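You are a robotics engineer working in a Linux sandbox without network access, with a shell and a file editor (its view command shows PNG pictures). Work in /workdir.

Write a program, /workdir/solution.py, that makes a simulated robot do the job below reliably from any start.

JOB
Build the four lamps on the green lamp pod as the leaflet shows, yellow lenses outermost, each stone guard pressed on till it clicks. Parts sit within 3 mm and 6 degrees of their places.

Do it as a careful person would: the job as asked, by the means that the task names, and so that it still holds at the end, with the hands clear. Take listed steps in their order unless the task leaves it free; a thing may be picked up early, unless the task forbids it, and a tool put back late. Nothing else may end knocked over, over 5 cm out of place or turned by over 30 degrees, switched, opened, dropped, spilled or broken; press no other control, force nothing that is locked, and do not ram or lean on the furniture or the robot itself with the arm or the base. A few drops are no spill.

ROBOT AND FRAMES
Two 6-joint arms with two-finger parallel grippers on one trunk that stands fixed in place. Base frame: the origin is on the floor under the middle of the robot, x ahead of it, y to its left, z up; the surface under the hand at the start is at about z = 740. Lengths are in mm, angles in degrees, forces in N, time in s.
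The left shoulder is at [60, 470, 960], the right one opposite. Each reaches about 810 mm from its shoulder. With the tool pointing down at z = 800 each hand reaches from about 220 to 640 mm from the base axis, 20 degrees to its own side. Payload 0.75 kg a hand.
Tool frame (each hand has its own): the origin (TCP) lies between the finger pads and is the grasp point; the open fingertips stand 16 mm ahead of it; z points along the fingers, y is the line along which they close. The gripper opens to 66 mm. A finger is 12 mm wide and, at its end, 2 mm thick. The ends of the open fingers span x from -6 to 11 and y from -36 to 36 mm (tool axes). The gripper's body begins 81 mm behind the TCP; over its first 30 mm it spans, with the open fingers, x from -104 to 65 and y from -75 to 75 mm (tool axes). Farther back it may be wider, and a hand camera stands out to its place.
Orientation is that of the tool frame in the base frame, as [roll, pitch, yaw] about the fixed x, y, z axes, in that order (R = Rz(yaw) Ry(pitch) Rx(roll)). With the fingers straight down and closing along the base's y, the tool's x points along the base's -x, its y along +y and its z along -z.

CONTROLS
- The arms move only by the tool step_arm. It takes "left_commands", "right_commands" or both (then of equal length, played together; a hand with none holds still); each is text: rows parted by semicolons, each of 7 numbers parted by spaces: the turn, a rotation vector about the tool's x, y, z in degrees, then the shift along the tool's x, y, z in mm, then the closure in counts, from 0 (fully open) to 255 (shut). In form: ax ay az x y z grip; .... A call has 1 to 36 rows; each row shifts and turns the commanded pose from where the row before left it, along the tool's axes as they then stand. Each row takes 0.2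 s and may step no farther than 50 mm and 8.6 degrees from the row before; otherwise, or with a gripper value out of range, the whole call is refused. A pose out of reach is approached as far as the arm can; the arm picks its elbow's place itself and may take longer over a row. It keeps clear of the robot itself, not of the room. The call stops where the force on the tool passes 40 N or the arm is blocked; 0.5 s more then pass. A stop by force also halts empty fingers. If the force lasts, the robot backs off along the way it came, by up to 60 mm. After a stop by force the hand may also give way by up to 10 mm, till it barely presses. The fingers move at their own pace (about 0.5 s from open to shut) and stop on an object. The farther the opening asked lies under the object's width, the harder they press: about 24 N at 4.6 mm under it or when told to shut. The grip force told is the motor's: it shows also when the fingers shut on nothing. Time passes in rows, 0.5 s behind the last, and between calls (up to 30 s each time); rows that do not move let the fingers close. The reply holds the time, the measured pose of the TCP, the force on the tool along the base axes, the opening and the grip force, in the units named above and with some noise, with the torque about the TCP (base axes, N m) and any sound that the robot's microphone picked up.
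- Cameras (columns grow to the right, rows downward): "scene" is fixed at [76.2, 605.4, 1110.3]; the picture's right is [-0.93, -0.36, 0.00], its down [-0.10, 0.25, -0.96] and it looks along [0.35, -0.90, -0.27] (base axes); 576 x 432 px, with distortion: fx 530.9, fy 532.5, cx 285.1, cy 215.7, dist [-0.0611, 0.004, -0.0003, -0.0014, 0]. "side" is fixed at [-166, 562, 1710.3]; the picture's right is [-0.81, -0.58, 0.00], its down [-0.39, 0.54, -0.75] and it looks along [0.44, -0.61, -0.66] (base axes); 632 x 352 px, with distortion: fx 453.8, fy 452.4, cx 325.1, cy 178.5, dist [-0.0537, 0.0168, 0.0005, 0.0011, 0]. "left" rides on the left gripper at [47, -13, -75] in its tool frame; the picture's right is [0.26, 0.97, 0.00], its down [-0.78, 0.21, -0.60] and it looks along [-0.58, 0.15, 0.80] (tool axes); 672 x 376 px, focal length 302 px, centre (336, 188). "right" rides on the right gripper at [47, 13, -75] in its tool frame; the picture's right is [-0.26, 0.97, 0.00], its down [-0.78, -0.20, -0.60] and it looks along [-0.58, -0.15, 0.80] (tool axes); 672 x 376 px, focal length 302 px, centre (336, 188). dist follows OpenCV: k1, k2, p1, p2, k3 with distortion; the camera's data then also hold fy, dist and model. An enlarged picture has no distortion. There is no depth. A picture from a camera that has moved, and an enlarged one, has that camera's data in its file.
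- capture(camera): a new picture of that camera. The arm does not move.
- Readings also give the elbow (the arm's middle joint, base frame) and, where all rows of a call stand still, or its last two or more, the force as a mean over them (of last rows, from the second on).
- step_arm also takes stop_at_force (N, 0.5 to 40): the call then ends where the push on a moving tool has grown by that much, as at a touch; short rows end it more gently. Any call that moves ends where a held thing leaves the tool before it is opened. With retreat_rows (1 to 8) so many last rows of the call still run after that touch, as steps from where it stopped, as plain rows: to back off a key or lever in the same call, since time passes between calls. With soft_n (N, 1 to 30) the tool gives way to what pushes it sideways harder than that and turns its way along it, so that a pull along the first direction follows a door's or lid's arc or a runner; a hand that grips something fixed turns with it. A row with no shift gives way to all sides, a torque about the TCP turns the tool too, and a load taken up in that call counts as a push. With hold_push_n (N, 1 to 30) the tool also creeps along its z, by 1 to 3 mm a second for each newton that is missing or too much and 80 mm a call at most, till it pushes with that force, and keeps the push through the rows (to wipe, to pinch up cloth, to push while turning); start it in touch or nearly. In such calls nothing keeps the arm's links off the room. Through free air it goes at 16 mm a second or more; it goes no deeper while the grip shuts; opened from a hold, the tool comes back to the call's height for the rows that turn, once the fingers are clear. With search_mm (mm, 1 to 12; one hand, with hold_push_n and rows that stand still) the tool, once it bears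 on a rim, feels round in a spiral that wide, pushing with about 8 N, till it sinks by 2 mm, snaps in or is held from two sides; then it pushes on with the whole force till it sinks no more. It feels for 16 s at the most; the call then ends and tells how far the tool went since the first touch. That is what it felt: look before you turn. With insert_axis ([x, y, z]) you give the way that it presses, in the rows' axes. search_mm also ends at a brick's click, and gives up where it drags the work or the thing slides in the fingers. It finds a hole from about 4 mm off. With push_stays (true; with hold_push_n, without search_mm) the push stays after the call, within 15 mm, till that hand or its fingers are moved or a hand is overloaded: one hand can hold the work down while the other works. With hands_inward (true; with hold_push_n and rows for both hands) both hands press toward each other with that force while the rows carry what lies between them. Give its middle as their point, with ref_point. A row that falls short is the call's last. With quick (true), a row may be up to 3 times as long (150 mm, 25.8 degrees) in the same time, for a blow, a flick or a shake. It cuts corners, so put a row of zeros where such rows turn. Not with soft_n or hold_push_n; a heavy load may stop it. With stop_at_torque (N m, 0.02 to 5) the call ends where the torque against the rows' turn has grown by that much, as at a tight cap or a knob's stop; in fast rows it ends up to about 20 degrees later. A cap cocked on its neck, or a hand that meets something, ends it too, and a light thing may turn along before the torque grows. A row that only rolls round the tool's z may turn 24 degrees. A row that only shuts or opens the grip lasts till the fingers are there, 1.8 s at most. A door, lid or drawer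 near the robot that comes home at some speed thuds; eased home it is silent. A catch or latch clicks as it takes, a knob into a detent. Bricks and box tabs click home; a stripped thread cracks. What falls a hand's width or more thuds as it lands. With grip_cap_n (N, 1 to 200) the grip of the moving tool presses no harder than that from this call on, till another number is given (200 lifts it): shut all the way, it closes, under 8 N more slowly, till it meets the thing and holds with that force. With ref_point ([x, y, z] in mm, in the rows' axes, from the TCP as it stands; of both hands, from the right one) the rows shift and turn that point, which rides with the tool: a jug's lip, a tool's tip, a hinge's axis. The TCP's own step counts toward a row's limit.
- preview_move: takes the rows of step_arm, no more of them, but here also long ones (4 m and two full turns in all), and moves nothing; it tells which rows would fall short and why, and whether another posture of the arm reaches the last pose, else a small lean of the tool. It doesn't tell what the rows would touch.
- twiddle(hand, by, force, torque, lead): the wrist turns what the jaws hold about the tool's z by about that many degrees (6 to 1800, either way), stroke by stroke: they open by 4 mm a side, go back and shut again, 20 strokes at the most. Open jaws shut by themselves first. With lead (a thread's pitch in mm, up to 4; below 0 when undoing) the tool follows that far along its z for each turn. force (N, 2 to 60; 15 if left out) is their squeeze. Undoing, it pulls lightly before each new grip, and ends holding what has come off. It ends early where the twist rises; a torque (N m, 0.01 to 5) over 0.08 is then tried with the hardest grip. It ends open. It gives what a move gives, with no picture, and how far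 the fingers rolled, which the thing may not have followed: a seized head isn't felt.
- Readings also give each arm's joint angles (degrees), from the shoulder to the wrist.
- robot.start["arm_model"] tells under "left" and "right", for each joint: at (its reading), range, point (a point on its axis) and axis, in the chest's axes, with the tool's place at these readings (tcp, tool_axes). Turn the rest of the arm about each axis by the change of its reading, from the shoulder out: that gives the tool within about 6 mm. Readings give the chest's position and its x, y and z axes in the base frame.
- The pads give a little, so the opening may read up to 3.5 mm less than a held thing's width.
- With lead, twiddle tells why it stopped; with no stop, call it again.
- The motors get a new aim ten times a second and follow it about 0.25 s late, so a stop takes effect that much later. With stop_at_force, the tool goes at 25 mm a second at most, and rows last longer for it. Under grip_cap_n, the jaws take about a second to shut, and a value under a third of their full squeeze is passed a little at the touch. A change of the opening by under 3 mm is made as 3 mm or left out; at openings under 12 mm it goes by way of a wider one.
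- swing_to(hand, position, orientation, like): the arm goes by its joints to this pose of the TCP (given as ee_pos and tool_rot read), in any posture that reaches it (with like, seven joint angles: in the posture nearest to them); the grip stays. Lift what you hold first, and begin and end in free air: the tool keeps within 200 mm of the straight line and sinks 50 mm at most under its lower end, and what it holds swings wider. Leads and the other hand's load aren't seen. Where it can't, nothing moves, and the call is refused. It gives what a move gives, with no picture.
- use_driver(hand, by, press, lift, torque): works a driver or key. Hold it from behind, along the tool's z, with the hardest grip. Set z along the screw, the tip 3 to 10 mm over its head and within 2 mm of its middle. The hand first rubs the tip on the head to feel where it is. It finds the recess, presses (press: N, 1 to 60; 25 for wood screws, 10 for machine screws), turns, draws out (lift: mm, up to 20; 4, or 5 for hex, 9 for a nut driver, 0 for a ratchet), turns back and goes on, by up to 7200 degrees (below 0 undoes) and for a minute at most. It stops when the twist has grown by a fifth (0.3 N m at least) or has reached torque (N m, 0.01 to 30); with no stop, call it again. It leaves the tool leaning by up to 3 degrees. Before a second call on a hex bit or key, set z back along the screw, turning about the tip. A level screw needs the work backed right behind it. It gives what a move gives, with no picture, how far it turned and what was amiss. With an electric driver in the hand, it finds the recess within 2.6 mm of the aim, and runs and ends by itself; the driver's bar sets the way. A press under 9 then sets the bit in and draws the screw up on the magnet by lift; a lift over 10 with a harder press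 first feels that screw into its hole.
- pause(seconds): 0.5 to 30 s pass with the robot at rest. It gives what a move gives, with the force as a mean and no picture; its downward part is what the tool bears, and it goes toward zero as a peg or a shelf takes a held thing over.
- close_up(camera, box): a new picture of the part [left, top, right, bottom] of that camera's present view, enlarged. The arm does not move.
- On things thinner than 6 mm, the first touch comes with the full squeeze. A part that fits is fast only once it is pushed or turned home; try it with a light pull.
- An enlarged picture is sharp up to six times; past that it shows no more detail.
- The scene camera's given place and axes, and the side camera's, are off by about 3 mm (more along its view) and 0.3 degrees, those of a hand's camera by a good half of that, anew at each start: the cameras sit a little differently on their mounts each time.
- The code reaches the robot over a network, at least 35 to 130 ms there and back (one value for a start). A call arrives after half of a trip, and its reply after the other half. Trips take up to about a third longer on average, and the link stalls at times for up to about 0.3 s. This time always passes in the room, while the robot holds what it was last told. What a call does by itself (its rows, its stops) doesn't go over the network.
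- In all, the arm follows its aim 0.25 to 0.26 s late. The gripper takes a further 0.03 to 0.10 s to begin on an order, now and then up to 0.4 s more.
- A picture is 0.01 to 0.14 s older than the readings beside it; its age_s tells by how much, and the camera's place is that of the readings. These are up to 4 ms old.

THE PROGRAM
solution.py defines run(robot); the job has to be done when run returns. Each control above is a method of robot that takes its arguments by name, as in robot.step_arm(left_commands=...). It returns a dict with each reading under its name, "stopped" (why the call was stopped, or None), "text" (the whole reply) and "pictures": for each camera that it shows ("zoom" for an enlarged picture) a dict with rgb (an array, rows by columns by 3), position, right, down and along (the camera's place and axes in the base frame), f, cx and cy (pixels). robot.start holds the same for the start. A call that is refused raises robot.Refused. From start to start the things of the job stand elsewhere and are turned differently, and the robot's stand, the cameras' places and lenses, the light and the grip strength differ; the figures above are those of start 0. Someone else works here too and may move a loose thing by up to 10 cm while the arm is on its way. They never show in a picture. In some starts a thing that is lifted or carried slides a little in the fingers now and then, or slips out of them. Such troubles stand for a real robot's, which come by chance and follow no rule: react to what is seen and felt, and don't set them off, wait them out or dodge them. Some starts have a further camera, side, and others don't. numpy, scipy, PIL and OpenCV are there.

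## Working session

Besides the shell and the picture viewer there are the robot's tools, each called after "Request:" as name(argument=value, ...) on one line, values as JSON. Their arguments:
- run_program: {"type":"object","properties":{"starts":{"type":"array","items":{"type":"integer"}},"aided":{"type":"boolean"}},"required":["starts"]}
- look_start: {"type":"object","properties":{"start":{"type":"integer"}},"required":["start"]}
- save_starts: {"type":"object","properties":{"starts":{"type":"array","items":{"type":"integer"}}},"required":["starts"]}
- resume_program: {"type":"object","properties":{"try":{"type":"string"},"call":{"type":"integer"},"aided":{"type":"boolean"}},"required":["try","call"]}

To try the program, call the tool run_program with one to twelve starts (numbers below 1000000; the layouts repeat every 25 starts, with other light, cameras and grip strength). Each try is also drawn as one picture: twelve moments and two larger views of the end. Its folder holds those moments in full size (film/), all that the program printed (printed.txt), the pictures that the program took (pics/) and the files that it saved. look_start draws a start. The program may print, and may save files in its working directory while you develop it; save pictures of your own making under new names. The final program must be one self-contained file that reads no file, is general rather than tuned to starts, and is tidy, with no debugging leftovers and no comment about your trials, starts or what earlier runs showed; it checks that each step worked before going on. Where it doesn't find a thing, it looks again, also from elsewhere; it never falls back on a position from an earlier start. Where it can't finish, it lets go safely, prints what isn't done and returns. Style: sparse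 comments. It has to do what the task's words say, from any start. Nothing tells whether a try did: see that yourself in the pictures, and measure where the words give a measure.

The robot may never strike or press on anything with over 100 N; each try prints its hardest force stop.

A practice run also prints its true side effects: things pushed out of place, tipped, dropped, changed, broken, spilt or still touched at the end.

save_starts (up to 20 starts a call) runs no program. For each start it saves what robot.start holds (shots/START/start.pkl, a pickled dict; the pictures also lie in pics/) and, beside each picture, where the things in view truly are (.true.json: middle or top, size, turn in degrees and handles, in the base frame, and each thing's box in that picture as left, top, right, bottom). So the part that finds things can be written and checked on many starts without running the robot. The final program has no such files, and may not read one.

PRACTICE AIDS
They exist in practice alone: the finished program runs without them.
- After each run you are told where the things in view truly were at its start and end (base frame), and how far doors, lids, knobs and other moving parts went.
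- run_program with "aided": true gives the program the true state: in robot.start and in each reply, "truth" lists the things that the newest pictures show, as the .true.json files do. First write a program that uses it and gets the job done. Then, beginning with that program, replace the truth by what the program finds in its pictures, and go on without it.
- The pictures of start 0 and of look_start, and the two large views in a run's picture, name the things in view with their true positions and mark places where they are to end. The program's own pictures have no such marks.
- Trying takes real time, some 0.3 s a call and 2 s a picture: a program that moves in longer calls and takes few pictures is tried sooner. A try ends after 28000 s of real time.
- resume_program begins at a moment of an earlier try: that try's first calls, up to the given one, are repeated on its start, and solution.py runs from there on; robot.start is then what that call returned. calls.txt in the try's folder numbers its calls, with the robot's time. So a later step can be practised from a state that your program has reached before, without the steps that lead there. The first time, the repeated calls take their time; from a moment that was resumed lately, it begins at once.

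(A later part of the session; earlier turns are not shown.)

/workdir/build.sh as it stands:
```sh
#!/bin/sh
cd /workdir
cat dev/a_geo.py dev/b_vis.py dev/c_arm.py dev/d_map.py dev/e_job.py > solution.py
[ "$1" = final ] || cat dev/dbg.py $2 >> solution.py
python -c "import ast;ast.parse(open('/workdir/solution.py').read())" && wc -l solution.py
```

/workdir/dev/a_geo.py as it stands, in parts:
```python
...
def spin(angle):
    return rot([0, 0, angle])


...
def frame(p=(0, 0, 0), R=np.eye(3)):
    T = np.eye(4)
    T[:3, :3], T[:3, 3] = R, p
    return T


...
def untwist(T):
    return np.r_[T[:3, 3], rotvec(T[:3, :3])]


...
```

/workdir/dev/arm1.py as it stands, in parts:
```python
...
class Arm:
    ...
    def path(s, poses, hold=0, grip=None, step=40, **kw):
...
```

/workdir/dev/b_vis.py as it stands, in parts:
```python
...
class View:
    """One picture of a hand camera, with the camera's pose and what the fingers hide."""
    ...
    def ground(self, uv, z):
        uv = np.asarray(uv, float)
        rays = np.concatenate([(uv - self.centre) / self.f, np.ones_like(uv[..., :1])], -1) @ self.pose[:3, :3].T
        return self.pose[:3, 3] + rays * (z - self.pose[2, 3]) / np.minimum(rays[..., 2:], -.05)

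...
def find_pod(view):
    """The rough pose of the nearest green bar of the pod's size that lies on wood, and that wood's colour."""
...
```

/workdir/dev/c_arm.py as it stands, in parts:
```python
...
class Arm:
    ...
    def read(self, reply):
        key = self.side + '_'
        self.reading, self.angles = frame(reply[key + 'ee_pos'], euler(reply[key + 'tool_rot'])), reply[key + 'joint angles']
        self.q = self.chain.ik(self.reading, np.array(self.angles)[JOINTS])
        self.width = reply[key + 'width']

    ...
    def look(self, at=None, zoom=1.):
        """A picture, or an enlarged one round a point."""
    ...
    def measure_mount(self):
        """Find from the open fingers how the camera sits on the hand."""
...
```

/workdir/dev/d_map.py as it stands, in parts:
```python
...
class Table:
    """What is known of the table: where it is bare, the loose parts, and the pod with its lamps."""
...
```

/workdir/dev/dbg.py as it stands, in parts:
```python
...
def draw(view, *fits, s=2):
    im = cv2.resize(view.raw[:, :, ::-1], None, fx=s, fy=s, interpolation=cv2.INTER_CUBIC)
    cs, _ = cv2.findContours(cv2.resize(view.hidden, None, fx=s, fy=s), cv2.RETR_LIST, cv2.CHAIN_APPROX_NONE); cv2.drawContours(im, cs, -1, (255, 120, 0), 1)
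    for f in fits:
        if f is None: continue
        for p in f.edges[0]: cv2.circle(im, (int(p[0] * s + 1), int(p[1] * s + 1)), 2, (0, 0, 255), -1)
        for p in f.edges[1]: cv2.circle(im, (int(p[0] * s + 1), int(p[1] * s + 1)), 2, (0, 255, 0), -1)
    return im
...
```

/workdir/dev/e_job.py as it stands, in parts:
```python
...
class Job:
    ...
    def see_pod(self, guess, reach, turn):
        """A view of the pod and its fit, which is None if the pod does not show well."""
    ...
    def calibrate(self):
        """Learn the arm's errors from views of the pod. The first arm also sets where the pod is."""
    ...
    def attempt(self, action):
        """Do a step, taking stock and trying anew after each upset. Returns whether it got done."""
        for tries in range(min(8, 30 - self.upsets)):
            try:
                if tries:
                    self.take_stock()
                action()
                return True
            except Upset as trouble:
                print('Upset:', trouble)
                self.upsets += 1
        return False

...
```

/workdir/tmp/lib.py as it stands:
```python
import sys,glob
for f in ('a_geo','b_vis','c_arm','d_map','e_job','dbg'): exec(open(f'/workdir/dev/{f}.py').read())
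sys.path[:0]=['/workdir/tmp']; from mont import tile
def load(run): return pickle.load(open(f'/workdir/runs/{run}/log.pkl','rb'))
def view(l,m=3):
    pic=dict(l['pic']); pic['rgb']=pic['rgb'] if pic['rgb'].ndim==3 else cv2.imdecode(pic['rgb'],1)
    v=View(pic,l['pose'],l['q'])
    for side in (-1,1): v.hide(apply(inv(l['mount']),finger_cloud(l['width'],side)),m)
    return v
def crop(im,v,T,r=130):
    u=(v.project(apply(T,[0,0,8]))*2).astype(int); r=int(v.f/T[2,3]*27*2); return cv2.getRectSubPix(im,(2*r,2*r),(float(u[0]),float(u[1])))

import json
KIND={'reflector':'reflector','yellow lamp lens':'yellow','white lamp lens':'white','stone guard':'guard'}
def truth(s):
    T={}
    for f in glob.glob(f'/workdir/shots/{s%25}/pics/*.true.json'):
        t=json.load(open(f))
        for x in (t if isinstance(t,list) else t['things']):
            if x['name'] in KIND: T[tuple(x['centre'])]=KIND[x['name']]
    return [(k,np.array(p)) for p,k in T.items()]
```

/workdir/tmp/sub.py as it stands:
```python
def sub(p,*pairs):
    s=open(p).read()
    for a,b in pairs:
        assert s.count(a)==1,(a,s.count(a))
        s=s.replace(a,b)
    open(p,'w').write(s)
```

```bash
cd /workdir && ./build.sh final && python -m pyflakes solution.py 2>&1 | head; grep -n -E "open\(|pickle|truth|import |print\(" solution.py; awk 'length>150' solution.py | wc -l; head -5 solution.py
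```

```text
1559 solution.py
python3.13: No module named pyflakes
1:from contextlib import suppress
3:import cv2
4:import numpy as np
5:from scipy.ndimage import binary_opening, distance_transform_edt, map_coordinates
6:from scipy.optimize import least_squares
7:from scipy.spatial.transform import Rotation
1530:                print('Upset:', trouble)
1559:    print('Not done: %s.' % '; '.join(undone) if undone else 'All four lamps are built, and each stone guard has clicked.')
3
from contextlib import suppress

import cv2
import numpy as np
from scipy.ndimage import binary_opening, distance_transform_edt, map_coordinates
```

```bash
cd /workdir && python - <<'E'
import sys; sys.path.insert(0,'tmp')
from sub import sub
sub('dev/a_geo.py',
("from contextlib import suppress\n",'''"""Builds the four lamps on the lamp pod: reflectors, then lenses, then stone guards pressed on till they click.

Everything is found with the hand cameras. The right hand builds; the left one hands over parts that lie out of its reach.
"""
from contextlib import suppress
'''))
sub('dev/e_job.py',
("            except Upset as trouble:\n                print('Upset:', trouble)","            except (Upset, ValueError, cv2.error) as trouble:\n                print('Upset:', trouble)"))
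E
./build.sh final && awk 'length>150 {print FILENAME": "FNR": "length}' solution.py && md5sum solution.py
```

```text
1563 solution.py
solution.py: 237: 161
solution.py: 808: 157
solution.py: 975: 158
0604f5aaa7edc9dd1effe9f3fae14022  solution.py
```

Request:
run_program(starts=[65,67,69,71,72,73,74,76,77,78,79,80])

```text
start 65: the program ran to its end; ended at 658 s after 382 calls; force stops 0; side effects: none; picture: runs/041_start65/film.png
truly, at the start (base frame, mm): reflector middle [423.0, 28.0, 746.0], turned -178.0 degrees; yellow lamp lens middle [411.0, -115.0, 746.0], turned -90.0 degrees; reflector middle [472.0, 0.0, 746.0], turned -173.0 degrees; white lamp lens middle [350.0, 56.0, 746.0], turned 51.0 degrees; reflector middle [289.0, 83.0, 746.0], turned 123.0 degrees; white lamp lens middle [337.0, -237.0, 746.0], turned -29.0 degrees; reflector middle [375.0, -29.0, 746.0], turned -31.0 degrees; yellow lamp lens middle [286.0, -150.0, 746.0], turned -107.0 degrees; stone guard middle [413.0, -309.0, 750.0], turned 163.0 degrees; stone guard middle [310.0, -357.0, 750.0], turned -147.0 degrees; stone guard middle [534.0, -332.0, 750.0], turned -81.0 degrees; stone guard middle [391.0, -392.0, 750.0], turned -67.0 degrees; red terminal middle [417.0, 145.0, 767.0], turned -90.0 degrees; black terminal middle [463.0, 145.0, 767.0], turned -90.0 degrees; terminal board middle [462.0, 145.0, 746.0], turned -90.0 degrees; lamp pod middle [515.0, -160.0, 755.0], turned -90.0 degrees
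truly, at the end (base frame, mm): reflector middle [519.0, -176.0, 766.0], turned 161.0 degrees; yellow lamp lens middle [519.0, -69.0, 772.0], turned -92.0 degrees; reflector middle [519.0, -230.0, 766.0], turned 165.0 degrees; white lamp lens middle [519.0, -122.0, 772.0], turned 28.0 degrees; reflector middle [519.0, -122.0, 766.0], turned 91.0 degrees; white lamp lens middle [519.0, -177.0, 772.0], turned -34.0 degrees; reflector middle [519.0, -68.0, 766.0], turned -43.0 degrees; yellow lamp lens middle [520.0, -230.0, 772.0], turned -134.0 degrees; stone guard middle [519.0, -122.0, 771.0], turned 150.0 degrees; stone guard middle [519.0, -230.0, 771.0], turned -150.0 degrees; stone guard middle [519.0, -68.0, 771.0], turned -89.0 degrees; stone guard middle [519.0, -176.0, 771.0], turned -31.0 degrees; green cell middle [405.0, 453.0, 759.0], turned -90.0 degrees; green cell middle [405.0, 407.0, 759.0], turned -90.0 degrees; cell strap middle [325.0, 340.0, 749.0], turned -90.0 degrees; cell link middle [407.0, 535.0, 766.0], turned -90.0 degrees
All four lamps are built, and each stone guard has clicked.

start 67: the program ran to its end; ended at 776 s after 452 calls; force stops 0; side effects: none; picture: runs/041_start67/film.png
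truly, at the start (base frame, mm): reflector middle [366.0, -119.0, 746.0], turned 85.0 degrees; yellow lamp lens middle [354.0, -46.0, 746.0], turned -162.0 degrees; reflector middle [503.0, 0.0, 746.0], turned -139.0 degrees; white lamp lens middle [276.0, -48.0, 746.0], turned 137.0 degrees; reflector middle [225.0, 56.0, 746.0], turned -167.0 degrees; white lamp lens middle [255.0, -141.0, 746.0], turned 97.0 degrees; reflector middle [440.0, 10.0, 746.0], turned 27.0 degrees; yellow lamp lens middle [313.0, -120.0, 746.0], turned -91.0 degrees; stone guard middle [380.0, -423.0, 750.0], turned 166.0 degrees; stone guard middle [451.0, -389.0, 750.0], turned 3.0 degrees; stone guard middle [364.0, -519.0, 750.0], turned -68.0 degrees; stone guard middle [347.0, -212.0, 750.0], turned 17.0 degrees; red terminal middle [367.0, 145.0, 767.0], turned -90.0 degrees; black terminal middle [413.0, 145.0, 767.0], turned -90.0 degrees; terminal board middle [412.0, 145.0, 746.0], turned -90.0 degrees; cell link middle [459.0, 145.0, 766.0], turned -90.0 degrees
truly, at the end (base frame, mm): reflector middle [471.0, -61.0, 766.0], turned 87.0 degrees; yellow lamp lens middle [471.0, -61.0, 772.0], turned -162.0 degrees; reflector middle [475.0, -169.0, 766.0], turned -170.0 degrees; white lamp lens middle [473.0, -115.0, 772.0], turned 121.0 degrees; reflector middle [477.0, -222.0, 766.0], turned 92.0 degrees; white lamp lens middle [475.0, -169.0, 772.0], turned 75.0 degrees; reflector middle [473.0, -115.0, 766.0], turned 19.0 degrees; yellow lamp lens middle [478.0, -222.0, 772.0], turned -115.0 degrees; stone guard middle [476.0, -168.0, 771.0], turned -149.0 degrees; stone guard middle [473.0, -114.0, 771.0], turned 31.0 degrees; stone guard middle [471.0, -61.0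, 771.0], turned -28.0 degrees; stone guard middle [478.0, -222.0, 771.0], turned 32.0 degrees; green cell middle [355.0, 407.0, 759.0], turned -90.0 degrees; green cell middle [355.0, 361.0, 759.0], turned -90.0 degrees; cell strap middle [275.0, 340.0, 749.0], turned -90.0 degrees; cell board middle [355.0, 340.0, 746.0], turned -90.0 degrees
Upset: the reflector is not where it was
All four lamps are built, and each stone guard has clicked.

start 69: the program ran to its end; ended at 837 s after 464 calls; force stops 0; side effects: none; picture: runs/041_start69/film.png
truly, at the start (base frame, mm): reflector middle [463.0, -220.0, 746.0], turned -92.0 degrees; yellow lamp lens middle [459.0, 22.0, 746.0], turned 31.0 degrees; reflector middle [532.0, 37.0, 746.0], turned -9.0 degrees; white lamp lens middle [491.0, -91.0, 746.0], turned 93.0 degrees; reflector middle [381.0, -53.0, 746.0], turned 139.0 degrees; white lamp lens middle [419.0, -135.0, 746.0], turned -176.0 degrees; reflector middle [346.0, 106.0, 746.0], turned -173.0 degrees; yellow lamp lens middle [400.0, -388.0, 746.0], turned 15.0 degrees; stone guard middle [373.0, -231.0, 750.0], turned 92.0 degrees; stone guard middle [442.0, -315.0, 750.0], turned -180.0 degrees; stone guard middle [316.0, -328.0, 750.0], turned 152.0 degrees; stone guard middle [598.0, -369.0, 750.0], turned 71.0 degrees; red terminal middle [467.0, 145.0, 767.0], turned -90.0 degrees; black terminal middle [513.0, 145.0, 767.0], turned -90.0 degrees; green cell middle [455.0, 227.0, 759.0], turned -90.0 degrees; terminal board middle [512.0, 145.0, 746.0], turned -90.0 degrees
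truly, at the end (base frame, mm): reflector middle [580.0, -173.0, 766.0], turned -136.0 degrees; yellow lamp lens middle [583.0, -226.0, 772.0], turned 7.0 degrees; reflector middle [583.0, -226.0, 766.0], turned -52.0 degrees; white lamp lens middle [576.0, -119.0, 772.0], turned 79.0 degrees; reflector middle [573.0, -64.0, 766.0], turned 132.0 degrees; white lamp lens middle [580.0, -173.0, 772.0], turned 176.0 degrees; reflector middle [576.0, -118.0, 766.0], turned 162.0 degrees; yellow lamp lens middle [573.0, -65.0, 772.0], turned 40.0 degrees; stone guard middle [580.0, -173.0, 771.0], turned 92.0 degrees; stone guard middle [577.0, -119.0, 771.0], turned -147.0 degrees; stone guard middle [583.0, -227.0, 771.0], turned 153.0 degrees; stone guard middle [573.0, -65.0, 771.0], turned 93.0 degrees; cell strap middle [375.0, 340.0, 749.0], turned -90.0 degrees; green cell middle [455.0, 453.0, 759.0], turned -90.0 degrees; green cell middle [455.0, 407.0, 759.0], turned -90.0 degrees; cell link middle [457.0, 535.0, 766.0], turned -90.0 degrees
Upset: the grip on the reflector missed
All four lamps are built, and each stone guard has clicked.

start 71: the program ran to its end; ended at 838 s after 444 calls; force stops 0; side effects: none; picture: runs/041_start71/film.png
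truly, at the start (base frame, mm): reflector middle [420.0, 22.0, 746.0], turned -172.0 degrees; yellow lamp lens middle [353.0, 27.0, 746.0], turned 1.0 degrees; reflector middle [532.0, 55.0, 746.0], turned 83.0 degrees; white lamp lens middle [396.0, -286.0, 746.0], turned -22.0 degrees; reflector middle [409.0, -212.0, 746.0], turned -68.0 degrees; white lamp lens middle [479.0, -11.0, 746.0], turned -173.0 degrees; reflector middle [289.0, -141.0, 746.0], turned 43.0 degrees; yellow lamp lens middle [359.0, -93.0, 746.0], turned 147.0 degrees; stone guard middle [471.0, -342.0, 750.0], turned -109.0 degrees; stone guard middle [435.0, -110.0, 750.0], turned -148.0 degrees; stone guard middle [323.0, -369.0, 750.0], turned 88.0 degrees; stone guard middle [563.0, -404.0, 750.0], turned 167.0 degrees; red terminal middle [417.0, 145.0, 767.0], turned -90.0 degrees; black terminal middle [463.0, 145.0, 767.0], turned -90.0 degrees; terminal board middle [462.0, 145.0, 746.0], turned -90.0 degrees; green cell middle [405.0, 227.0, 759.0], turned -90.0 degrees
truly, at the end (base frame, mm): reflector middle [521.0, -169.0, 766.0], turned 170.0 degrees; yellow lamp lens middle [525.0, -222.0, 772.0], turned -31.0 degrees; reflector middle [525.0, -223.0, 766.0], turned 27.0 degrees; white lamp lens middle [517.0, -115.0, 772.0], turned 4.0 degrees; reflector middle [514.0, -61.0, 766.0], turned -59.0 degrees; white lamp lens middle [520.0, -169.0, 772.0], turned 143.0 degrees; reflector middle [517.0, -115.0, 766.0], turned 33.0 degrees; yellow lamp lens middle [514.0, -62.0, 772.0], turned 147.0 degrees; stone guard middle [517.0, -115.0, 771.0], turned -87.0 degrees; stone guard middle [521.0, -169.0, 771.0], turned -147.0 degrees; stone guard middle [524.0, -222.0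, 771.0], turned 92.0 degrees; stone guard middle [514.0, -61.0, 771.0], turned -146.0 degrees; green cell middle [405.0, 453.0, 759.0], turned -90.0 degrees; green cell middle [405.0, 407.0, 759.0], turned -90.0 degrees; cell strap middle [325.0, 340.0, 749.0], turned -90.0 degrees; green cell middle [405.0, 361.0, 759.0], turned -90.0 degrees
Upset: the yellow lens is not where it was
All four lamps are built, and each stone guard has clicked.

start 72: the program ran to its end; ended at 897 s after 476 calls; force stops 0; side effects: none; picture: runs/041_start72/film.png
truly, at the start (base frame, mm): reflector middle [458.0, -67.0, 746.0], turned -31.0 degrees; yellow lamp lens middle [581.0, -319.0, 746.0], turned 119.0 degrees; reflector middle [477.0, -188.0, 746.0], turned 42.0 degrees; white lamp lens middle [303.0, -28.0, 746.0], turned 177.0 degrees; reflector middle [369.0, -121.0, 746.0], turned -80.0 degrees; white lamp lens middle [391.0, -241.0, 746.0], turned 124.0 degrees; reflector middle [327.0, -262.0, 746.0], turned -128.0 degrees; yellow lamp lens middle [536.0, 50.0, 746.0], turned 132.0 degrees; stone guard middle [469.0, -358.0, 750.0], turned 128.0 degrees; stone guard middle [462.0, -277.0, 750.0], turned 144.0 degrees; stone guard middle [521.0, -462.0, 750.0], turned -145.0 degrees; stone guard middle [390.0, -368.0, 750.0], turned 59.0 degrees; red terminal middle [467.0, 145.0, 767.0], turned -90.0 degrees; black terminal middle [513.0, 145.0, 767.0], turned -90.0 degrees; terminal board middle [512.0, 145.0, 746.0], turned -90.0 degrees; green cell middle [455.0, 227.0, 759.0], turned -90.0 degrees
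truly, at the end (base frame, mm): reflector middle [570.0, -124.0, 766.0], turned -40.0 degrees; yellow lamp lens middle [569.0, -70.0, 772.0], turned 141.0 degrees; reflector middle [569.0, -70.0, 766.0], turned 44.0 degrees; white lamp lens middle [570.0, -177.0, 772.0], turned 145.0 degrees; reflector middle [570.0, -232.0, 766.0], turned -94.0 degrees; white lamp lens middle [570.0, -123.0, 772.0], turned 127.0 degrees; reflector middle [570.0, -177.0, 766.0], turned -134.0 degrees; yellow lamp lens middle [570.0, -232.0, 772.0], turned 55.0 degrees; stone guard middle [570.0, -178.0, 771.0], turned 150.0 degrees; stone guard middle [569.0, -70.0, 771.0], turned 150.0 degrees; stone guard middle [570.0, -124.0, 771.0], turned -91.0 degrees; stone guard middle [570.0, -232.0, 771.0], turned 90.0 degrees; cell strap middle [375.0, 340.0, 749.0], turned -90.0 degrees; green cell middle [455.0, 407.0, 759.0], turned -90.0 degrees; green cell middle [455.0, 361.0, 759.0], turned -90.0 degrees; cell board middle [455.0, 340.0, 746.0], turned -90.0 degrees
Upset: the reflector is not where it was
Upset: the pod did not show from enough sides
All four lamps are built, and each stone guard has clicked.

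start 73: the program ran to its end; ended at 751 s after 431 calls; force stops 0; side effects: none; picture: runs/041_start73/film.png
truly, at the start (base frame, mm): reflector middle [306.0, -161.0, 746.0], turned 23.0 degrees; yellow lamp lens middle [379.0, -143.0, 746.0], turned -98.0 degrees; reflector middle [550.0, 37.0, 746.0], turned -143.0 degrees; white lamp lens middle [442.0, -143.0, 746.0], turned -81.0 degrees; reflector middle [300.0, 40.0, 746.0], turned -75.0 degrees; white lamp lens middle [284.0, -312.0, 746.0], turned 91.0 degrees; reflector middle [367.0, -245.0, 746.0], turned -96.0 degrees; yellow lamp lens middle [440.0, -29.0, 746.0], turned -141.0 degrees; stone guard middle [432.0, -273.0, 750.0], turned 51.0 degrees; stone guard middle [283.0, -59.0, 750.0], turned 32.0 degrees; stone guard middle [485.0, -399.0, 750.0], turned 110.0 degrees; stone guard middle [524.0, -326.0, 750.0], turned -21.0 degrees; red terminal middle [417.0, 145.0, 767.0], turned -90.0 degrees; black terminal middle [463.0, 145.0, 767.0], turned -90.0 degrees; terminal board middle [462.0, 145.0, 746.0], turned -90.0 degrees; cell link middle [509.0, 145.0, 766.0], turned -90.0 degrees
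truly, at the end (base frame, mm): reflector middle [521.0, -115.0, 766.0], turned 9.0 degrees; yellow lamp lens middle [519.0, -222.0, 772.0], turned -119.0 degrees; reflector middle [519.0, -223.0, 766.0], turned 173.0 degrees; white lamp lens middle [521.0, -115.0, 772.0], turned -85.0 degrees; reflector middle [520.0, -168.0, 766.0], turned -107.0 degrees; white lamp lens middle [520.0, -168.0, 772.0], turned 89.0 degrees; reflector middle [522.0, -61.0, 766.0], turned -92.0 degrees; yellow lamp lens middle [522.0, -60.0, 772.0], turned -153.0 degrees; stone guard middle [522.0, -60.0, 771.0], turned 90.0 degrees; stone guard middle [519.0, -222.0, 771.0], turned -31.0 degrees; stone guard middle [520.0, -168.0, 771.0], turned 149.0 degrees; stone guard middle [521.0, -114.0, 771.0], turned 28.0 degrees; green cell middle [405.0, 453.0, 759.0], turned -90.0 degrees; cell strap middle [325.0, 340.0, 749.0], turned -90.0 degrees; cell link middle [407.0, 535.0, 766.0], turned -90.0 degrees; green cell middle [405.0, 315.0, 759.0], turned -90.0 degrees
All four lamps are built, and each stone guard has clicked.

start 74: the program ran to its end; ended at 690 s after 401 calls; force stops 0; side effects: none; picture: runs/041_start74/film.png
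truly, at the start (base frame, mm): reflector middle [525.0, 15.0, 746.0], turned 94.0 degrees; yellow lamp lens middle [309.0, -434.0, 746.0], turned 32.0 degrees; reflector middle [483.0, -354.0, 746.0], turned -105.0 degrees; white lamp lens middle [291.0, -320.0, 746.0], turned 61.0 degrees; reflector middle [288.0, -43.0, 746.0], turned -167.0 degrees; white lamp lens middle [323.0, 55.0, 746.0], turned 166.0 degrees; reflector middle [346.0, -17.0, 746.0], turned 6.0 degrees; yellow lamp lens middle [323.0, -113.0, 746.0], turned 29.0 degrees; stone guard middle [429.0, -91.0, 750.0], turned 155.0 degrees; stone guard middle [540.0, -308.0, 750.0], turned 6.0 degrees; stone guard middle [395.0, -221.0, 750.0], turned 108.0 degrees; stone guard middle [362.0, -318.0, 750.0], turned -175.0 degrees; red terminal middle [417.0, 145.0, 767.0], turned -90.0 degrees; black terminal middle [463.0, 145.0, 767.0], turned -90.0 degrees; green cell middle [405.0, 227.0, 759.0], turned -90.0 degrees; terminal board middle [462.0, 145.0, 746.0], turned -90.0 degrees
truly, at the end (base frame, mm): reflector middle [529.0, -231.0, 766.0], turned 75.0 degrees; yellow lamp lens middle [529.0, -231.0, 772.0], turned 57.0 degrees; reflector middle [520.0, -69.0, 766.0], turned -76.0 degrees; white lamp lens middle [525.0, -177.0, 772.0], turned 76.0 degrees; reflector middle [526.0, -177.0, 766.0], turned 168.0 degrees; white lamp lens middle [523.0, -124.0, 772.0], turned 136.0 degrees; reflector middle [523.0, -123.0, 766.0], turned -15.0 degrees; yellow lamp lens middle [520.0, -70.0, 772.0], turned 13.0 degrees; stone guard middle [520.0, -69.0, 771.0], turned 155.0 degrees; stone guard middle [529.0, -231.0, 771.0], turned 31.0 degrees; stone guard middle [523.0, -123.0, 771.0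], turned 94.0 degrees; stone guard middle [526.0, -177.0, 771.0], turned -148.0 degrees; green cell middle [405.0, 453.0, 759.0], turned -90.0 degrees; green cell middle [405.0, 407.0, 759.0], turned -90.0 degrees; cell strap middle [325.0, 340.0, 749.0], turned -90.0 degrees; cell link middle [407.0, 535.0, 766.0], turned -90.0 degrees
All four lamps are built, and each stone guard has clicked.

start 76: the program ran to its end; ended at 680 s after 379 calls; force stops 0; side effects: none; picture: runs/041_start76/film.png
truly, at the start (base frame, mm): reflector middle [457.0, 48.0, 746.0], turned 140.0 degrees; yellow lamp lens middle [240.0, 20.0, 746.0], turned 155.0 degrees; reflector middle [413.0, -17.0, 746.0], turned 20.0 degrees; white lamp lens middle [354.0, -473.0, 746.0], turned 163.0 degrees; reflector middle [344.0, 1.0, 746.0], turned -83.0 degrees; white lamp lens middle [214.0, -244.0, 746.0], turned 48.0 degrees; reflector middle [260.0, 93.0, 746.0], turned -140.0 degrees; yellow lamp lens middle [256.0, -72.0, 746.0], turned -59.0 degrees; stone guard middle [487.0, -457.0, 750.0], turned -55.0 degrees; stone guard middle [380.0, -85.0, 750.0], turned 14.0 degrees; stone guard middle [279.0, -269.0, 750.0], turned -177.0 degrees; stone guard middle [316.0, -188.0, 750.0], turned 173.0 degrees; lamp pod middle [465.0, -160.0, 755.0], turned -90.0 degrees; red terminal middle [367.0, 145.0, 767.0], turned -90.0 degrees; black terminal middle [413.0, 145.0, 767.0], turned -90.0 degrees; terminal board middle [412.0, 145.0, 746.0], turned -90.0 degrees
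truly, at the end (base frame, mm): reflector middle [475.0, -223.0, 766.0], turned 113.0 degrees; yellow lamp lens middle [475.0, -223.0, 772.0], turned 148.0 degrees; reflector middle [476.0, -116.0, 766.0], turned 12.0 degrees; white lamp lens middle [476.0, -116.0, 772.0], turned -144.0 degrees; reflector middle [477.0, -62.0, 766.0], turned -100.0 degrees; white lamp lens middle [475.0, -169.0, 772.0], turned 59.0 degrees; reflector middle [475.0, -169.0, 766.0], turned 154.0 degrees; yellow lamp lens middle [477.0, -62.0, 772.0], turned -81.0 degrees; stone guard middle [477.0, -61.0, 771.0], turned -31.0 degrees; stone guard middle [475.0, -223.0, 771.0], turned 29.0 degrees; stone guard middle [476.0, -169.0, 771.0], turned 148.0 degrees; stone guard middle [476.0, -115.0, 771.0], turned 149.0 degrees; green cell middle [355.0, 453.0, 759.0], turned -90.0 degrees; green cell middle [355.0, 407.0, 759.0], turned -90.0 degrees; cell link middle [357.0, 535.0, 766.0], turned -90.0 degrees; green cell middle [355.0, 361.0, 759.0], turned -90.0 degrees
All four lamps are built, and each stone guard has clicked.

start 77: the program ran to its end; ended at 769 s after 425 calls; force stops 0; side effects: none; picture: runs/041_start77/film.png
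truly, at the start (base frame, mm): reflector middle [334.0, 81.0, 746.0], turned 88.0 degrees; yellow lamp lens middle [222.0, -32.0, 746.0], turned 25.0 degrees; reflector middle [390.0, -318.0, 746.0], turned 174.0 degrees; white lamp lens middle [475.0, 6.0, 746.0], turned -86.0 degrees; reflector middle [214.0, 69.0, 746.0], turned -83.0 degrees; white lamp lens middle [444.0, 70.0, 746.0], turned 138.0 degrees; reflector middle [330.0, -256.0, 746.0], turned 159.0 degrees; yellow lamp lens middle [373.0, 18.0, 746.0], turned -97.0 degrees; stone guard middle [442.0, -384.0, 750.0], turned -13.0 degrees; stone guard middle [295.0, -85.0, 750.0], turned 147.0 degrees; stone guard middle [346.0, -171.0, 750.0], turned -12.0 degrees; stone guard middle [356.0, -386.0, 750.0], turned -75.0 degrees; red terminal middle [367.0, 145.0, 767.0], turned -90.0 degrees; black terminal middle [413.0, 145.0, 767.0], turned -90.0 degrees; cell link middle [459.0, 145.0, 766.0], turned -90.0 degrees; terminal board middle [412.0, 145.0, 746.0], turned -90.0 degrees
truly, at the end (base frame, mm): reflector middle [478.0, -173.0, 766.0], turned 61.0 degrees; yellow lamp lens middle [480.0, -227.0, 772.0], turned 50.0 degrees; reflector middle [473.0, -65.0, 766.0], turned -165.0 degrees; white lamp lens middle [476.0, -120.0, 772.0], turned -98.0 degrees; reflector middle [480.0, -228.0, 766.0], turned -165.0 degrees; white lamp lens middle [478.0, -173.0, 772.0], turned 120.0 degrees; reflector middle [475.0, -120.0, 766.0], turned 162.0 degrees; yellow lamp lens middle [473.0, -65.0, 772.0], turned -110.0 degrees; stone guard middle [473.0, -65.0, 771.0], turned 32.0 degrees; stone guard middle [478.0, -173.0, 771.0], turned 151.0 degrees; stone guard middle [476.0, -119.0,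 771.0], turned -28.0 degrees; stone guard middle [480.0, -227.0, 771.0], turned -30.0 degrees; green cell middle [355.0, 453.0, 759.0], turned -90.0 degrees; green cell middle [355.0, 407.0, 759.0], turned -90.0 degrees; green cell middle [355.0, 361.0, 759.0], turned -90.0 degrees; cell strap middle [275.0, 340.0, 749.0], turned -90.0 degrees
All four lamps are built, and each stone guard has clicked.

start 78: the program ran to its end; ended at 826 s after 455 calls; force stops 0; side effects: none; picture: runs/041_start78/film.png
truly, at the start (base frame, mm): reflector middle [314.0, 70.0, 746.0], turned -163.0 degrees; yellow lamp lens middle [587.0, -459.0, 746.0], turned -166.0 degrees; reflector middle [403.0, 137.0, 746.0], turned -162.0 degrees; white lamp lens middle [377.0, -159.0, 746.0], turned -11.0 degrees; reflector middle [462.0, 9.0, 746.0], turned -87.0 degrees; white lamp lens middle [472.0, 77.0, 746.0], turned -112.0 degrees; reflector middle [473.0, -106.0, 746.0], turned -87.0 degrees; yellow lamp lens middle [473.0, -170.0, 746.0], turned -152.0 degrees; stone guard middle [403.0, -60.0, 750.0], turned -123.0 degrees; stone guard middle [602.0, -371.0, 750.0], turned -74.0 degrees; stone guard middle [402.0, -257.0, 750.0], turned -23.0 degrees; stone guard middle [397.0, -425.0, 750.0], turned -169.0 degrees; red terminal middle [467.0, 145.0, 767.0], turned -90.0 degrees; black terminal middle [513.0, 145.0, 767.0], turned -90.0 degrees; green cell middle [455.0, 227.0, 759.0], turned -90.0 degrees; terminal board middle [512.0, 145.0, 746.0], turned -90.0 degrees
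truly, at the end (base frame, mm): reflector middle [566.0, -120.0, 766.0], turned 173.0 degrees; yellow lamp lens middle [565.0, -66.0, 772.0], turned -125.0 degrees; reflector middle [569.0, -228.0, 766.0], turned 140.0 degrees; white lamp lens middle [566.0, -120.0, 772.0], turned -8.0 degrees; reflector middle [567.0, -174.0, 766.0], turned -104.0 degrees; white lamp lens middle [567.0, -174.0, 772.0], turned -122.0 degrees; reflector middle [565.0, -66.0, 766.0], turned -85.0 degrees; yellow lamp lens middle [569.0, -228.0, 772.0], turned -163.0 degrees; stone guard middle [565.0, -66.0, 771.0], turned -147.0 degrees; stone guard middle [568.0, -228.0, 771.0], turned -29.0 degrees; stone guard middle [566.0, -120.0, 771.0], turned -30.0 degrees; stone guard middle [567.0, -174.0, 771.0], turned -149.0 degrees; cell strap middle [375.0, 340.0, 749.0], turned -90.0 degrees; green cell middle [455.0, 453.0, 759.0], turned -90.0 degrees; green cell middle [455.0, 407.0, 759.0], turned -90.0 degrees; cell link middle [457.0, 535.0, 766.0], turned -90.0 degrees
Upset: the stone guard is not where it was
All four lamps are built, and each stone guard has clicked.

start 79: the program ran to its end; ended at 677 s after 390 calls; force stops 0; side effects: none; picture: runs/041_start79/film.png
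truly, at the start (base frame, mm): reflector middle [382.0, 39.0, 746.0], turned 91.0 degrees; yellow lamp lens middle [503.0, -363.0, 746.0], turned 85.0 degrees; reflector middle [336.0, -185.0, 746.0], turned 91.0 degrees; white lamp lens middle [254.0, -165.0, 746.0], turned -104.0 degrees; reflector middle [313.0, 82.0, 746.0], turned -53.0 degrees; white lamp lens middle [351.0, -41.0, 746.0], turned -151.0 degrees; reflector middle [357.0, -390.0, 746.0], turned -179.0 degrees; yellow lamp lens middle [436.0, -6.0, 746.0], turned 171.0 degrees; stone guard middle [406.0, -134.0, 750.0], turned -66.0 degrees; stone guard middle [374.0, -303.0, 750.0], turned -12.0 degrees; stone guard middle [436.0, -224.0, 750.0], turned 84.0 degrees; stone guard middle [300.0, -413.0, 750.0], turned -94.0 degrees; red terminal middle [417.0, 145.0, 767.0], turned -90.0 degrees; black terminal middle [463.0, 145.0, 767.0], turned -90.0 degrees; terminal board middle [462.0, 145.0, 746.0], turned -90.0 degrees; lamp pod middle [515.0, -160.0, 755.0], turned -90.0 degrees
truly, at the end (base frame, mm): reflector middle [522.0, -168.0, 766.0], turned 69.0 degrees; yellow lamp lens middle [519.0, -61.0, 772.0], turned 113.0 degrees; reflector middle [519.0, -61.0, 766.0], turned 89.0 degrees; white lamp lens middle [522.0, -169.0, 772.0], turned -113.0 degrees; reflector middle [523.0, -223.0, 766.0], turned -92.0 degrees; white lamp lens middle [520.0, -115.0, 772.0], turned -166.0 degrees; reflector middle [520.0, -115.0, 766.0], turned -150.0 degrees; yellow lamp lens middle [523.0, -222.0, 772.0], turned 144.0 degrees; stone guard middle [520.0, -115.0, 771.0], turned -89.0 degrees; stone guard middle [522.0, -168.0, 771.0], turned -29.0 degrees; stone guard middle [519.0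, -61.0, 771.0], turned 93.0 degrees; stone guard middle [523.0, -222.0, 771.0], turned -89.0 degrees; green cell middle [405.0, 453.0, 759.0], turned -90.0 degrees; green cell middle [405.0, 407.0, 759.0], turned -90.0 degrees; cell strap middle [325.0, 340.0, 749.0], turned -90.0 degrees; cell link middle [407.0, 535.0, 766.0], turned -90.0 degrees
All four lamps are built, and each stone guard has clicked.

start 80: the program ran to its end; ended at 758 s after 419 calls; force stops 0; side effects: none; picture: runs/041_start80/film.png
truly, at the start (base frame, mm): reflector middle [569.0, 45.0, 746.0], turned -158.0 degrees; yellow lamp lens middle [478.0, -106.0, 746.0], turned -113.0 degrees; reflector middle [495.0, -168.0, 746.0], turned -19.0 degrees; white lamp lens middle [468.0, -251.0, 746.0], turned -82.0 degrees; reflector middle [362.0, 46.0, 746.0], turned 114.0 degrees; white lamp lens middle [349.0, -210.0, 746.0], turned -113.0 degrees; reflector middle [307.0, -26.0, 746.0], turned 25.0 degrees; yellow lamp lens middle [451.0, -7.0, 746.0], turned -178.0 degrees; stone guard middle [507.0, -454.0, 750.0], turned -64.0 degrees; stone guard middle [458.0, -353.0, 750.0], turned -151.0 degrees; stone guard middle [351.0, -292.0, 750.0], turned 42.0 degrees; stone guard middle [597.0, -314.0, 750.0], turned -65.0 degrees; lamp pod middle [565.0, -160.0, 755.0], turned -90.0 degrees; red terminal middle [467.0, 145.0, 767.0], turned -90.0 degrees; black terminal middle [513.0, 145.0, 767.0], turned -90.0 degrees; green cell middle [455.0, 227.0, 759.0], turned -90.0 degrees
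truly, at the end (base frame, mm): reflector middle [570.0, -228.0, 766.0], turned 146.0 degrees; yellow lamp lens middle [564.0, -67.0, 772.0], turned -116.0 degrees; reflector middle [566.0, -121.0, 766.0], turned -7.0 degrees; white lamp lens middle [566.0, -121.0, 772.0], turned -63.0 degrees; reflector middle [564.0, -67.0, 766.0], turned 95.0 degrees; white lamp lens middle [568.0, -174.0, 772.0], turned -126.0 degrees; reflector middle [568.0, -174.0, 766.0], turned -1.0 degrees; yellow lamp lens middle [571.0, -228.0, 772.0], turned 159.0 degrees; stone guard middle [563.0, -67.0, 771.0], turned -27.0 degrees; stone guard middle [566.0, -121.0, 771.0], turned -148.0 degrees; stone guard middle [568.0, -175.0, 771.0], turned 32.0 degrees; stone guard middle [571.0, -229.0, 771.0], turned -29.0 degrees; cell strap middle [375.0, 340.0, 749.0], turned -90.0 degrees; green cell middle [455.0, 407.0, 759.0], turned -90.0 degrees; green cell middle [455.0, 361.0, 759.0], turned -90.0 degrees; cell board middle [455.0, 340.0, 746.0], turned -90.0 degrees
All four lamps are built, and each stone guard has clicked.
```

```bash
cd /workdir && cp solution.py old/final_041.py && ls runs/041_start72 && ls runs/041_start72/pics | grep -c png && grep -n -i -E "left" runs/041_start72/calls.txt | head -40 | cut -c1-110; grep -h "calibrated left" runs/03*/log.txt runs/040*/log.txt | awk '{print $(NF-7), $(NF-6)}' | head -0; grep "calibrated left" runs/03[124]*/log.txt runs/040*/log.txt | sed -E 's/.*(0[0-9]+_start[0-9]+).*\] ([0-9]) \[.*/\1:\2/' | tr '\n' ' '
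```

```text
calls.txt
film
film.png
pics
printed.txt
solution.py
121
031_start44:6 031_start46:6 031_start47:6 031_start48:6 032_start45:6 032_start53:6 032_start55:6 032_start62:6 032_start70:6 034_start56:6 034_start57:6 034_start87:6 040_start112:6 040_start50:6 040_start61:6 040_start63:6 040_start64:6 040_start66:6 040_start82:6 
```

```bash
cd /workdir && head -3 runs/041_start72/calls.txt | cut -c1-200; ls runs/041_start72/pics | grep png | tr '\n' ' '; python - <<'E'
import json,glob
for f in sorted(glob.glob('/workdir/runs/041_start72/pics/*.json')):
    if 'true' in f: continue
    d=json.load(open(f)); p=d.get('position')
    if p and p[1]>-60 and p[2]>880: print(f.split('/')[-1], [round(x) for x in p], end='; ')
E
```

```text
1 0.8 s swing_to
2 6.0 s step_arm
3 6.9 s swing_to
000_left.png 000_right.png 000_scene.png 000_side.png 006_right.png 007_right.png 008_zoom.png 011_zoom.png 013_zoom.png 016_zoom.png 018_zoom.png 021_zoom.png 023_zoom.png 026_right.png 028_right.png 031_right.png 033_right.png 036_right.png 038_right.png 041_zoom.png 043_zoom.png 054_zoom.png 068_zoom.png 071_zoom.png 073_zoom.png 083_zoom.png 095_zoom.png 098_zoom.png 100_zoom.png 105_zoom.png 107_zoom.png 110_zoom.png 113_zoom.png 115_zoom.png 118_zoom.png 120_zoom.png 123_zoom.png 125_zoom.png 137_zoom.png 151_zoom.png 153_zoom.png 155_zoom.png 164_zoom.png 180_zoom.png 182_zoom.png 184_zoom.png 187_zoom.png 196_zoom.png 205_zoom.png 208_zoom.png 210_zoom.png 220_zoom.png 230_zoom.png 233_zoom.png 235_zoom.png 245_zoom.png 255_zoom.png 259_left.png 260_left.png 261_zoom.png 263_zoom.png 265_zoom.png 267_zoom.png 269_zoom.png 272_zoom.png 275_zoom.png 277_right.png 279_right.png 282_right.png 284_right.png 286_right.png 288_right.png 290_right.png 292_right.png 296_left.png 297_left.png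 298_zoom.png 300_zoom.png 302_zoom.png 304_zoom.png 306_zoom.png 308_zoom.png 311_zoom.png 327_zoom.png 329_zoom.png 337_zoom.png 348_zoom.png 350_zoom.png 352_zoom.png 354_zoom.png 364_zoom.png 376_zoom.png 378_zoom.png 380_zoom.png 386_zoom.png 393_zoom.png 395_zoom.png 397_zoom.png 406_zoom.png 418_zoom.png 420_zoom.png 422_zoom.png 428_zoom.png 435_zoom.png 437_zoom.png 439_zoom.png 449_zoom.png 462_zoom.png 464_zoom.png 466_zoom.png 472_zoom.png 479_zoom.png 481_zoom.png 483_zoom.png 492_zoom.png 507_zoom.png 509_zoom.png 511_zoom.png 516_zoom.png 524_zoom.png 526_zoom.png 000_left.json [305, 7, 1026]; 000_scene.json [-183, 367, 1194]; 000_side.json [791, 286, 1465]; 031_right.json [208, -16, 1137]; 259_left.json [249, 157, 1120]; 260_left.json [249, 157, 1120]; 261_zoom.json [249, 157, 1120]; 263_zoom.json [343, -16, 1063]; 265_zoom.json [400, 27, 1066]; 267_zoom.json [462, 56, 1008]; 269_zoom.json [460, 13, 904]; 272_zoom.json [397, 1, 971]; 284_right.json [207, -14, 1059]; 288_right.json [200, 13, 1061]; 290_right.json [288, -27, 1128]; 292_right.json [216, 16, 1068]; 296_left.json [255, 185, 1113]; 297_left.json [255, 185, 1113]; 298_zoom.json [255, 185, 1113]; 300_zoom.json [328, -30, 1062]; 302_zoom.json [376, 20, 1067]; 304_zoom.json [443, 44, 996]; 306_zoom.json [443, -1, 900]; 308_zoom.json [392, -36, 960]; 
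```

```bash
cd /workdir && python - <<'E'
import cv2,numpy as np
P='runs/041_start72/pics/'
n=['259_left','260_left','261_zoom','263_zoom','265_zoom','267_zoom','269_zoom','272_zoom','296_left','297_left','298_zoom','300_zoom']
ims=[cv2.putText(cv2.resize(cv2.imread(P+x+'.png'),(400,224)),x,(5,15),0,.5,(0,0,255),1) for x in n]
cv2.imwrite('tmp/a.png',np.vstack([np.hstack(ims[i:i+3]) for i in range(0,12,3)]))
E
```

```text
(no output)
```

View /workdir/tmp/a.png

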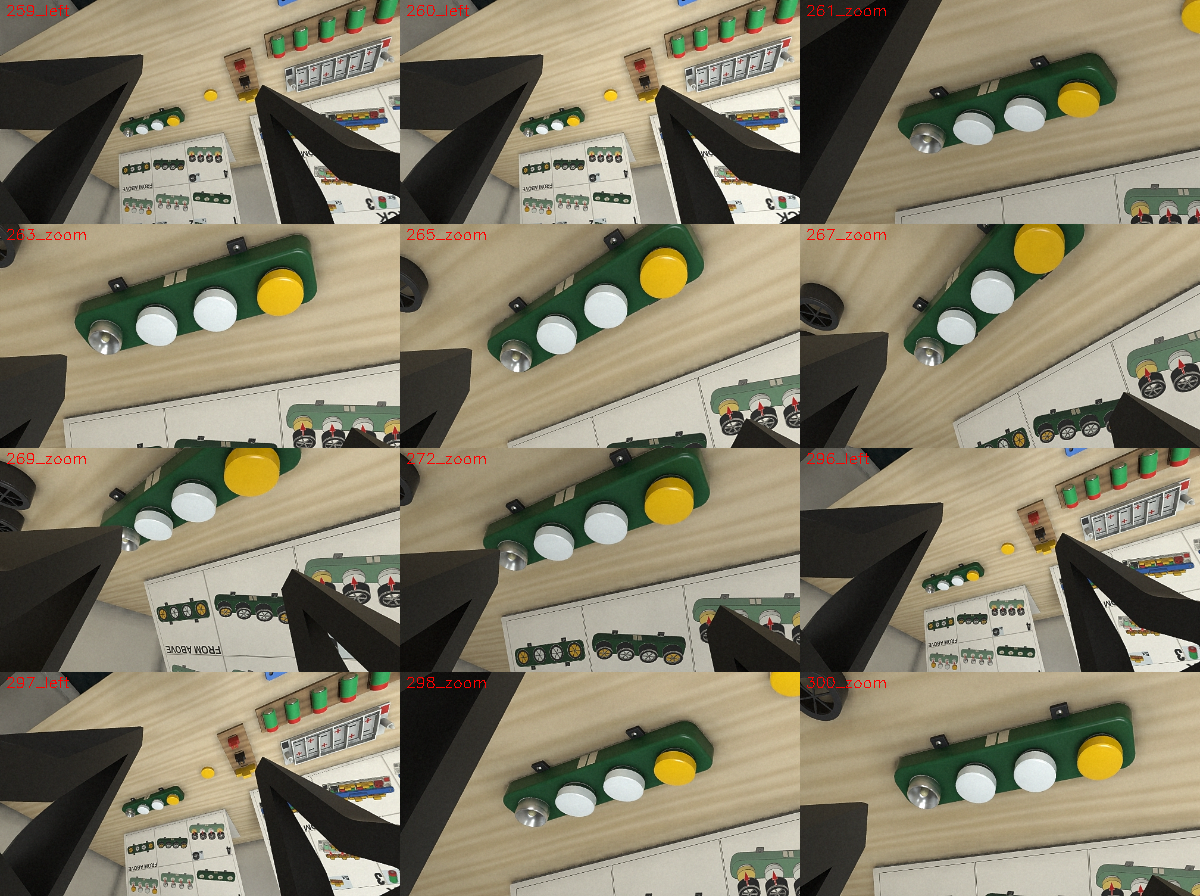

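Request:
save_starts(starts=[72])

```text
shots/72: start.pkl, pics/000_scene.true.json, pics/000_right.true.json, pics/000_left.true.json, pics/000_side.true.json
```

```bash
cd /workdir && cat runs/041_start72/pics/261_zoom.json | head -c 700; echo; cat runs/041_start72/pics/260_left.json | head -c 500
```

```text
{"position": [248.8, 156.8, 1119.9], "right": [0.4233, 0.9056, -0.0249], "down": [0.6675, -0.2932, 0.6844], "along": [0.6125, -0.3064, -0.7286], "f": 1012.3, "cx": 618.0, "cy": 117.5, "age_s": 0.034}
{"position": [248.8, 156.8, 1119.9], "right": [0.4233, 0.9057, -0.0249], "down": [0.6676, -0.2932, 0.6844], "along": [0.6125, -0.3063, -0.7287], "f": 301.5, "cx": 336.0, "cy": 188.0, "age_s": 0.028}
```

```bash
cd /workdir && cat > tmp/r72.py <<'E'
exec(open('/workdir/tmp/lib.py').read())
import types
start=pickle.load(open('/workdir/shots/72/start.pkl','rb'))
P='/workdir/runs/041_start72/pics/'
class Fake:
    def __init__(s,names): s.start=start; s.names=list(names); s.Refused=KeyError
    def pic(s,**k):
        n=s.names.pop(0); d=json.load(open(P+n+'.json')); d['rgb']=cv2.imread(P+n+'.png')[:,:,::-1].copy(); return {'pictures':{'left':d,'zoom':d}}
    capture=close_up=pic
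for names in (['259_left','260_left','261_zoom','263_zoom','265_zoom','267_zoom','269_zoom','272_zoom'],['296_left','297_left','298_zoom','300_zoom','302_zoom','304_zoom','306_zoom','308_zoom']):
    R=Fake(names); J=Job(R); A=J.arm=J.left; A.q=np.array([45,20,70,0,70,0.]); A.width=65.9
    pod=frame([571.5,-158,760],spin(0.3)); J.table=Table(pod); J.table.tops=['reflector','white','white','yellow']
    print(A.measure_mount()); guess,wood=find_pod(A.look()); print('guess',untwist(guess))
    plain=View.match; fits=[]
    def m(v,*a): f=plain(v,*a); fits.append(f); return f
    View.match=m
    view,fit=J.see_pod(guess,18,4)
    for f in fits: print('  ',untwist(f.world),'%.2f %.2f'%(f.cover,f.seen))
    A.calibrate(view,fit,pod,False); print(A.model[:6])
    ims=[draw(view,fit,s=1)]
    for _ in range(5):
        fits.clear(); view,fit=J.see_pod(pod,18,0); f=max(fits,key=lambda f:f.cover*f.seen); print(fit is not None,untwist(f.world),'%.2f %.2f'%(f.cover,f.seen))
        if fit: A.calibrate(view,fit,pod,False)
        ims.append(draw(view,f,s=1))
    View.match=plain
    cv2.imwrite('/workdir/tmp/a_%s.png'%names[0][:3],np.vstack([np.hstack([cv2.resize(i,(448,250)) for i in ims[k:k+3]]) for k in (0,3)]))
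E
python tmp/r72.py
```

```text
True
guess [ 546.7 -162.4  748.6    0.     0.    -3.3]
   [ 548.  -161.2  748.5    0.4    0.6   -3. ] 0.83 1.00
   [ 541.4 -206.8  750.2    0.4   -2.9   -0.7] 0.19 0.97
   [ 549.2 -160.9  743.8   -1.3   -8.5   -4.2] 0.28 1.00
   [ 544.4 -214.5  749.1    0.1    0.6   -3.3] 0.42 0.97
   [ 550.3 -106.6  749.6    0.9    0.5   -2.5] 0.53 1.00
[ 0.6  1.5 -2.9 -0.8  0.8  3.8]
True [ 565.  -155.2  758.2   -0.3    0.     0.5] 0.85 1.00
True [ 571.6 -158.   760.3   -0.3   -0.4   -0. ] 0.87 1.00
True [ 571.4 -157.2  760.4    0.1   -0.1    0.2] 0.87 0.95
True [ 572.7 -157.   758.     0.2    0.1    0.2] 0.82 0.91
True [ 572.  -157.7  759.8   -0.1   -0.1   -0.2] 0.82 0.98
True
guess [ 543.7 -161.4  751.3    0.     0.    -3.4]
   [ 546.8 -162.   748.9    0.3    0.6   -2.9] 0.83 1.00
   [ 538.6 -205.   752.6    0.4   -2.4   -0.6] 0.18 1.00
   [ 546.6 -161.2  745.8   -1.8   -8.2   -4.5] 0.27 1.00
   [ 543.  -214.8  749.8    0.2    0.6   -3.1] 0.40 1.00
   [ 548.9 -107.3  750.     0.9    0.5   -2.5] 0.53 1.00
[ 0.5  1.2 -2.5 -0.7  0.6  3.7]
True [ 564.2 -154.3  757.9   -0.3    0.2    0.5] 0.83 1.00
True [ 571.9 -158.   760.3   -0.3   -0.3   -0.1] 0.85 1.00
True [ 571.4 -157.5  759.3    0.    -0.2    0. ] 0.85 1.00
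True [ 572.  -156.7  758.8    0.     0.    -0. ] 0.82 0.99
True [ 571.6 -157.2  759.8   -0.1   -0.    -0.1] 0.81 0.98
```

```bash
cd /workdir && cat >> tmp/r72.py <<'E'
print()
for names in (['259_left','260_left','261_zoom','263_zoom','265_zoom','267_zoom','269_zoom','272_zoom'],['296_left','297_left','298_zoom','300_zoom','302_zoom','304_zoom','306_zoom','308_zoom']):
    R=Fake(names); J=Job(R); A=J.arm=J.left; A.q=np.array([45,20,70,0,70,0.]); A.width=65.9
    A.measure_mount(); A.look()
    for n in names[2:]:
        v=A.look(np.array([570,-158,760.]),1); print(n,'zoom centre on z=760 (raw frame)',v.ground(v.size/2,760), v.size, v.f, A.q)
E
python tmp/r72.py | tail -12; sed -n 255,276p runs/041_start72/calls.txt | tr '\n' ';'
```

```text
261_zoom zoom centre on z=760 (raw frame) [ 537.3 -152.3  760. ] [672 376] 1012.3 [55.7  6.5 84.1 -2.1 83.2 15.9]
263_zoom zoom centre on z=760 (raw frame) [ 584.3 -148.2  760. ] [672 376] 722.2 [ 59.6  46.9  28.7 -11.7  81.8  20.7]
265_zoom zoom centre on z=760 (raw frame) [ 583.2 -150.4  760. ] [672 376] 695.6 [51.6 50.2 22.  -1.3 85.4 -1.4]
267_zoom zoom centre on z=760 (raw frame) [ 598.7 -167.1  760. ] [672 376] 596.7 [ 44.5  49.9  34.    9.1  70.4 -23.8]
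269_zoom zoom centre on z=760 (raw frame) [ 644.1 -199.2  760. ] [672 376] 429.3 [ 47.7  54.   46.8   4.6  42.6 -13.2]
272_zoom zoom centre on z=760 (raw frame) [ 604.3 -155.5  760. ] [672 376] 558.2 [54.1 45.7 49.  -8.5 56.2 10.9]
298_zoom zoom centre on z=760 (raw frame) [ 537.1 -153.2  760. ] [672 376] 1013.2 [52.7  3.3 89.6 -1.  81.2  8.8]
300_zoom zoom centre on z=760 (raw frame) [ 568.1 -158.9  760. ] [672 376] 721.1 [ 61.4  48.2  26.5 -12.1  82.8  24.6]
302_zoom zoom centre on z=760 (raw frame) [ 555.6 -150.2  760. ] [672 376] 708.6 [53.7 45.3 31.  -1.7 82.2  3.1]
304_zoom zoom centre on z=760 (raw frame) [ 569.5 -164.   760. ] [672 376] 587.5 [ 46.5  48.7  38.4   8.4  67.9 -20.5]
306_zoom zoom centre on z=760 (raw frame) [ 617.3 -205.   760. ] [672 376] 431.1 [ 49.6  54.2  47.2   4.8  42.3 -10.1]
308_zoom zoom centre on z=760 (raw frame) [ 594.7 -167.5  760. ] [672 376] 515.4 [56.3 59.  25.5 -9.3 68.8 16.7]
255 498.7 s step_arm;256 498.8 s capture;257 499.0 s capture;258 499.2 s close_up;259 504.8 s step_arm;260 504.9 s close_up;261 507.9 s step_arm;262 508.0 s close_up;263 511.1 s step_arm;264 511.3 s close_up;265 514.4 s step_arm;266 514.5 s close_up;267 517.6 s step_arm;268 517.7 s close_up;269 521.7 s step_arm;270 521.8 s close_up;271 524.6 s step_arm;272 527.4 s step_arm;273 528.7 s step_arm;274 529.7 s step_arm;275 531.5 s step_arm;276 533.6 s step_arm;
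```

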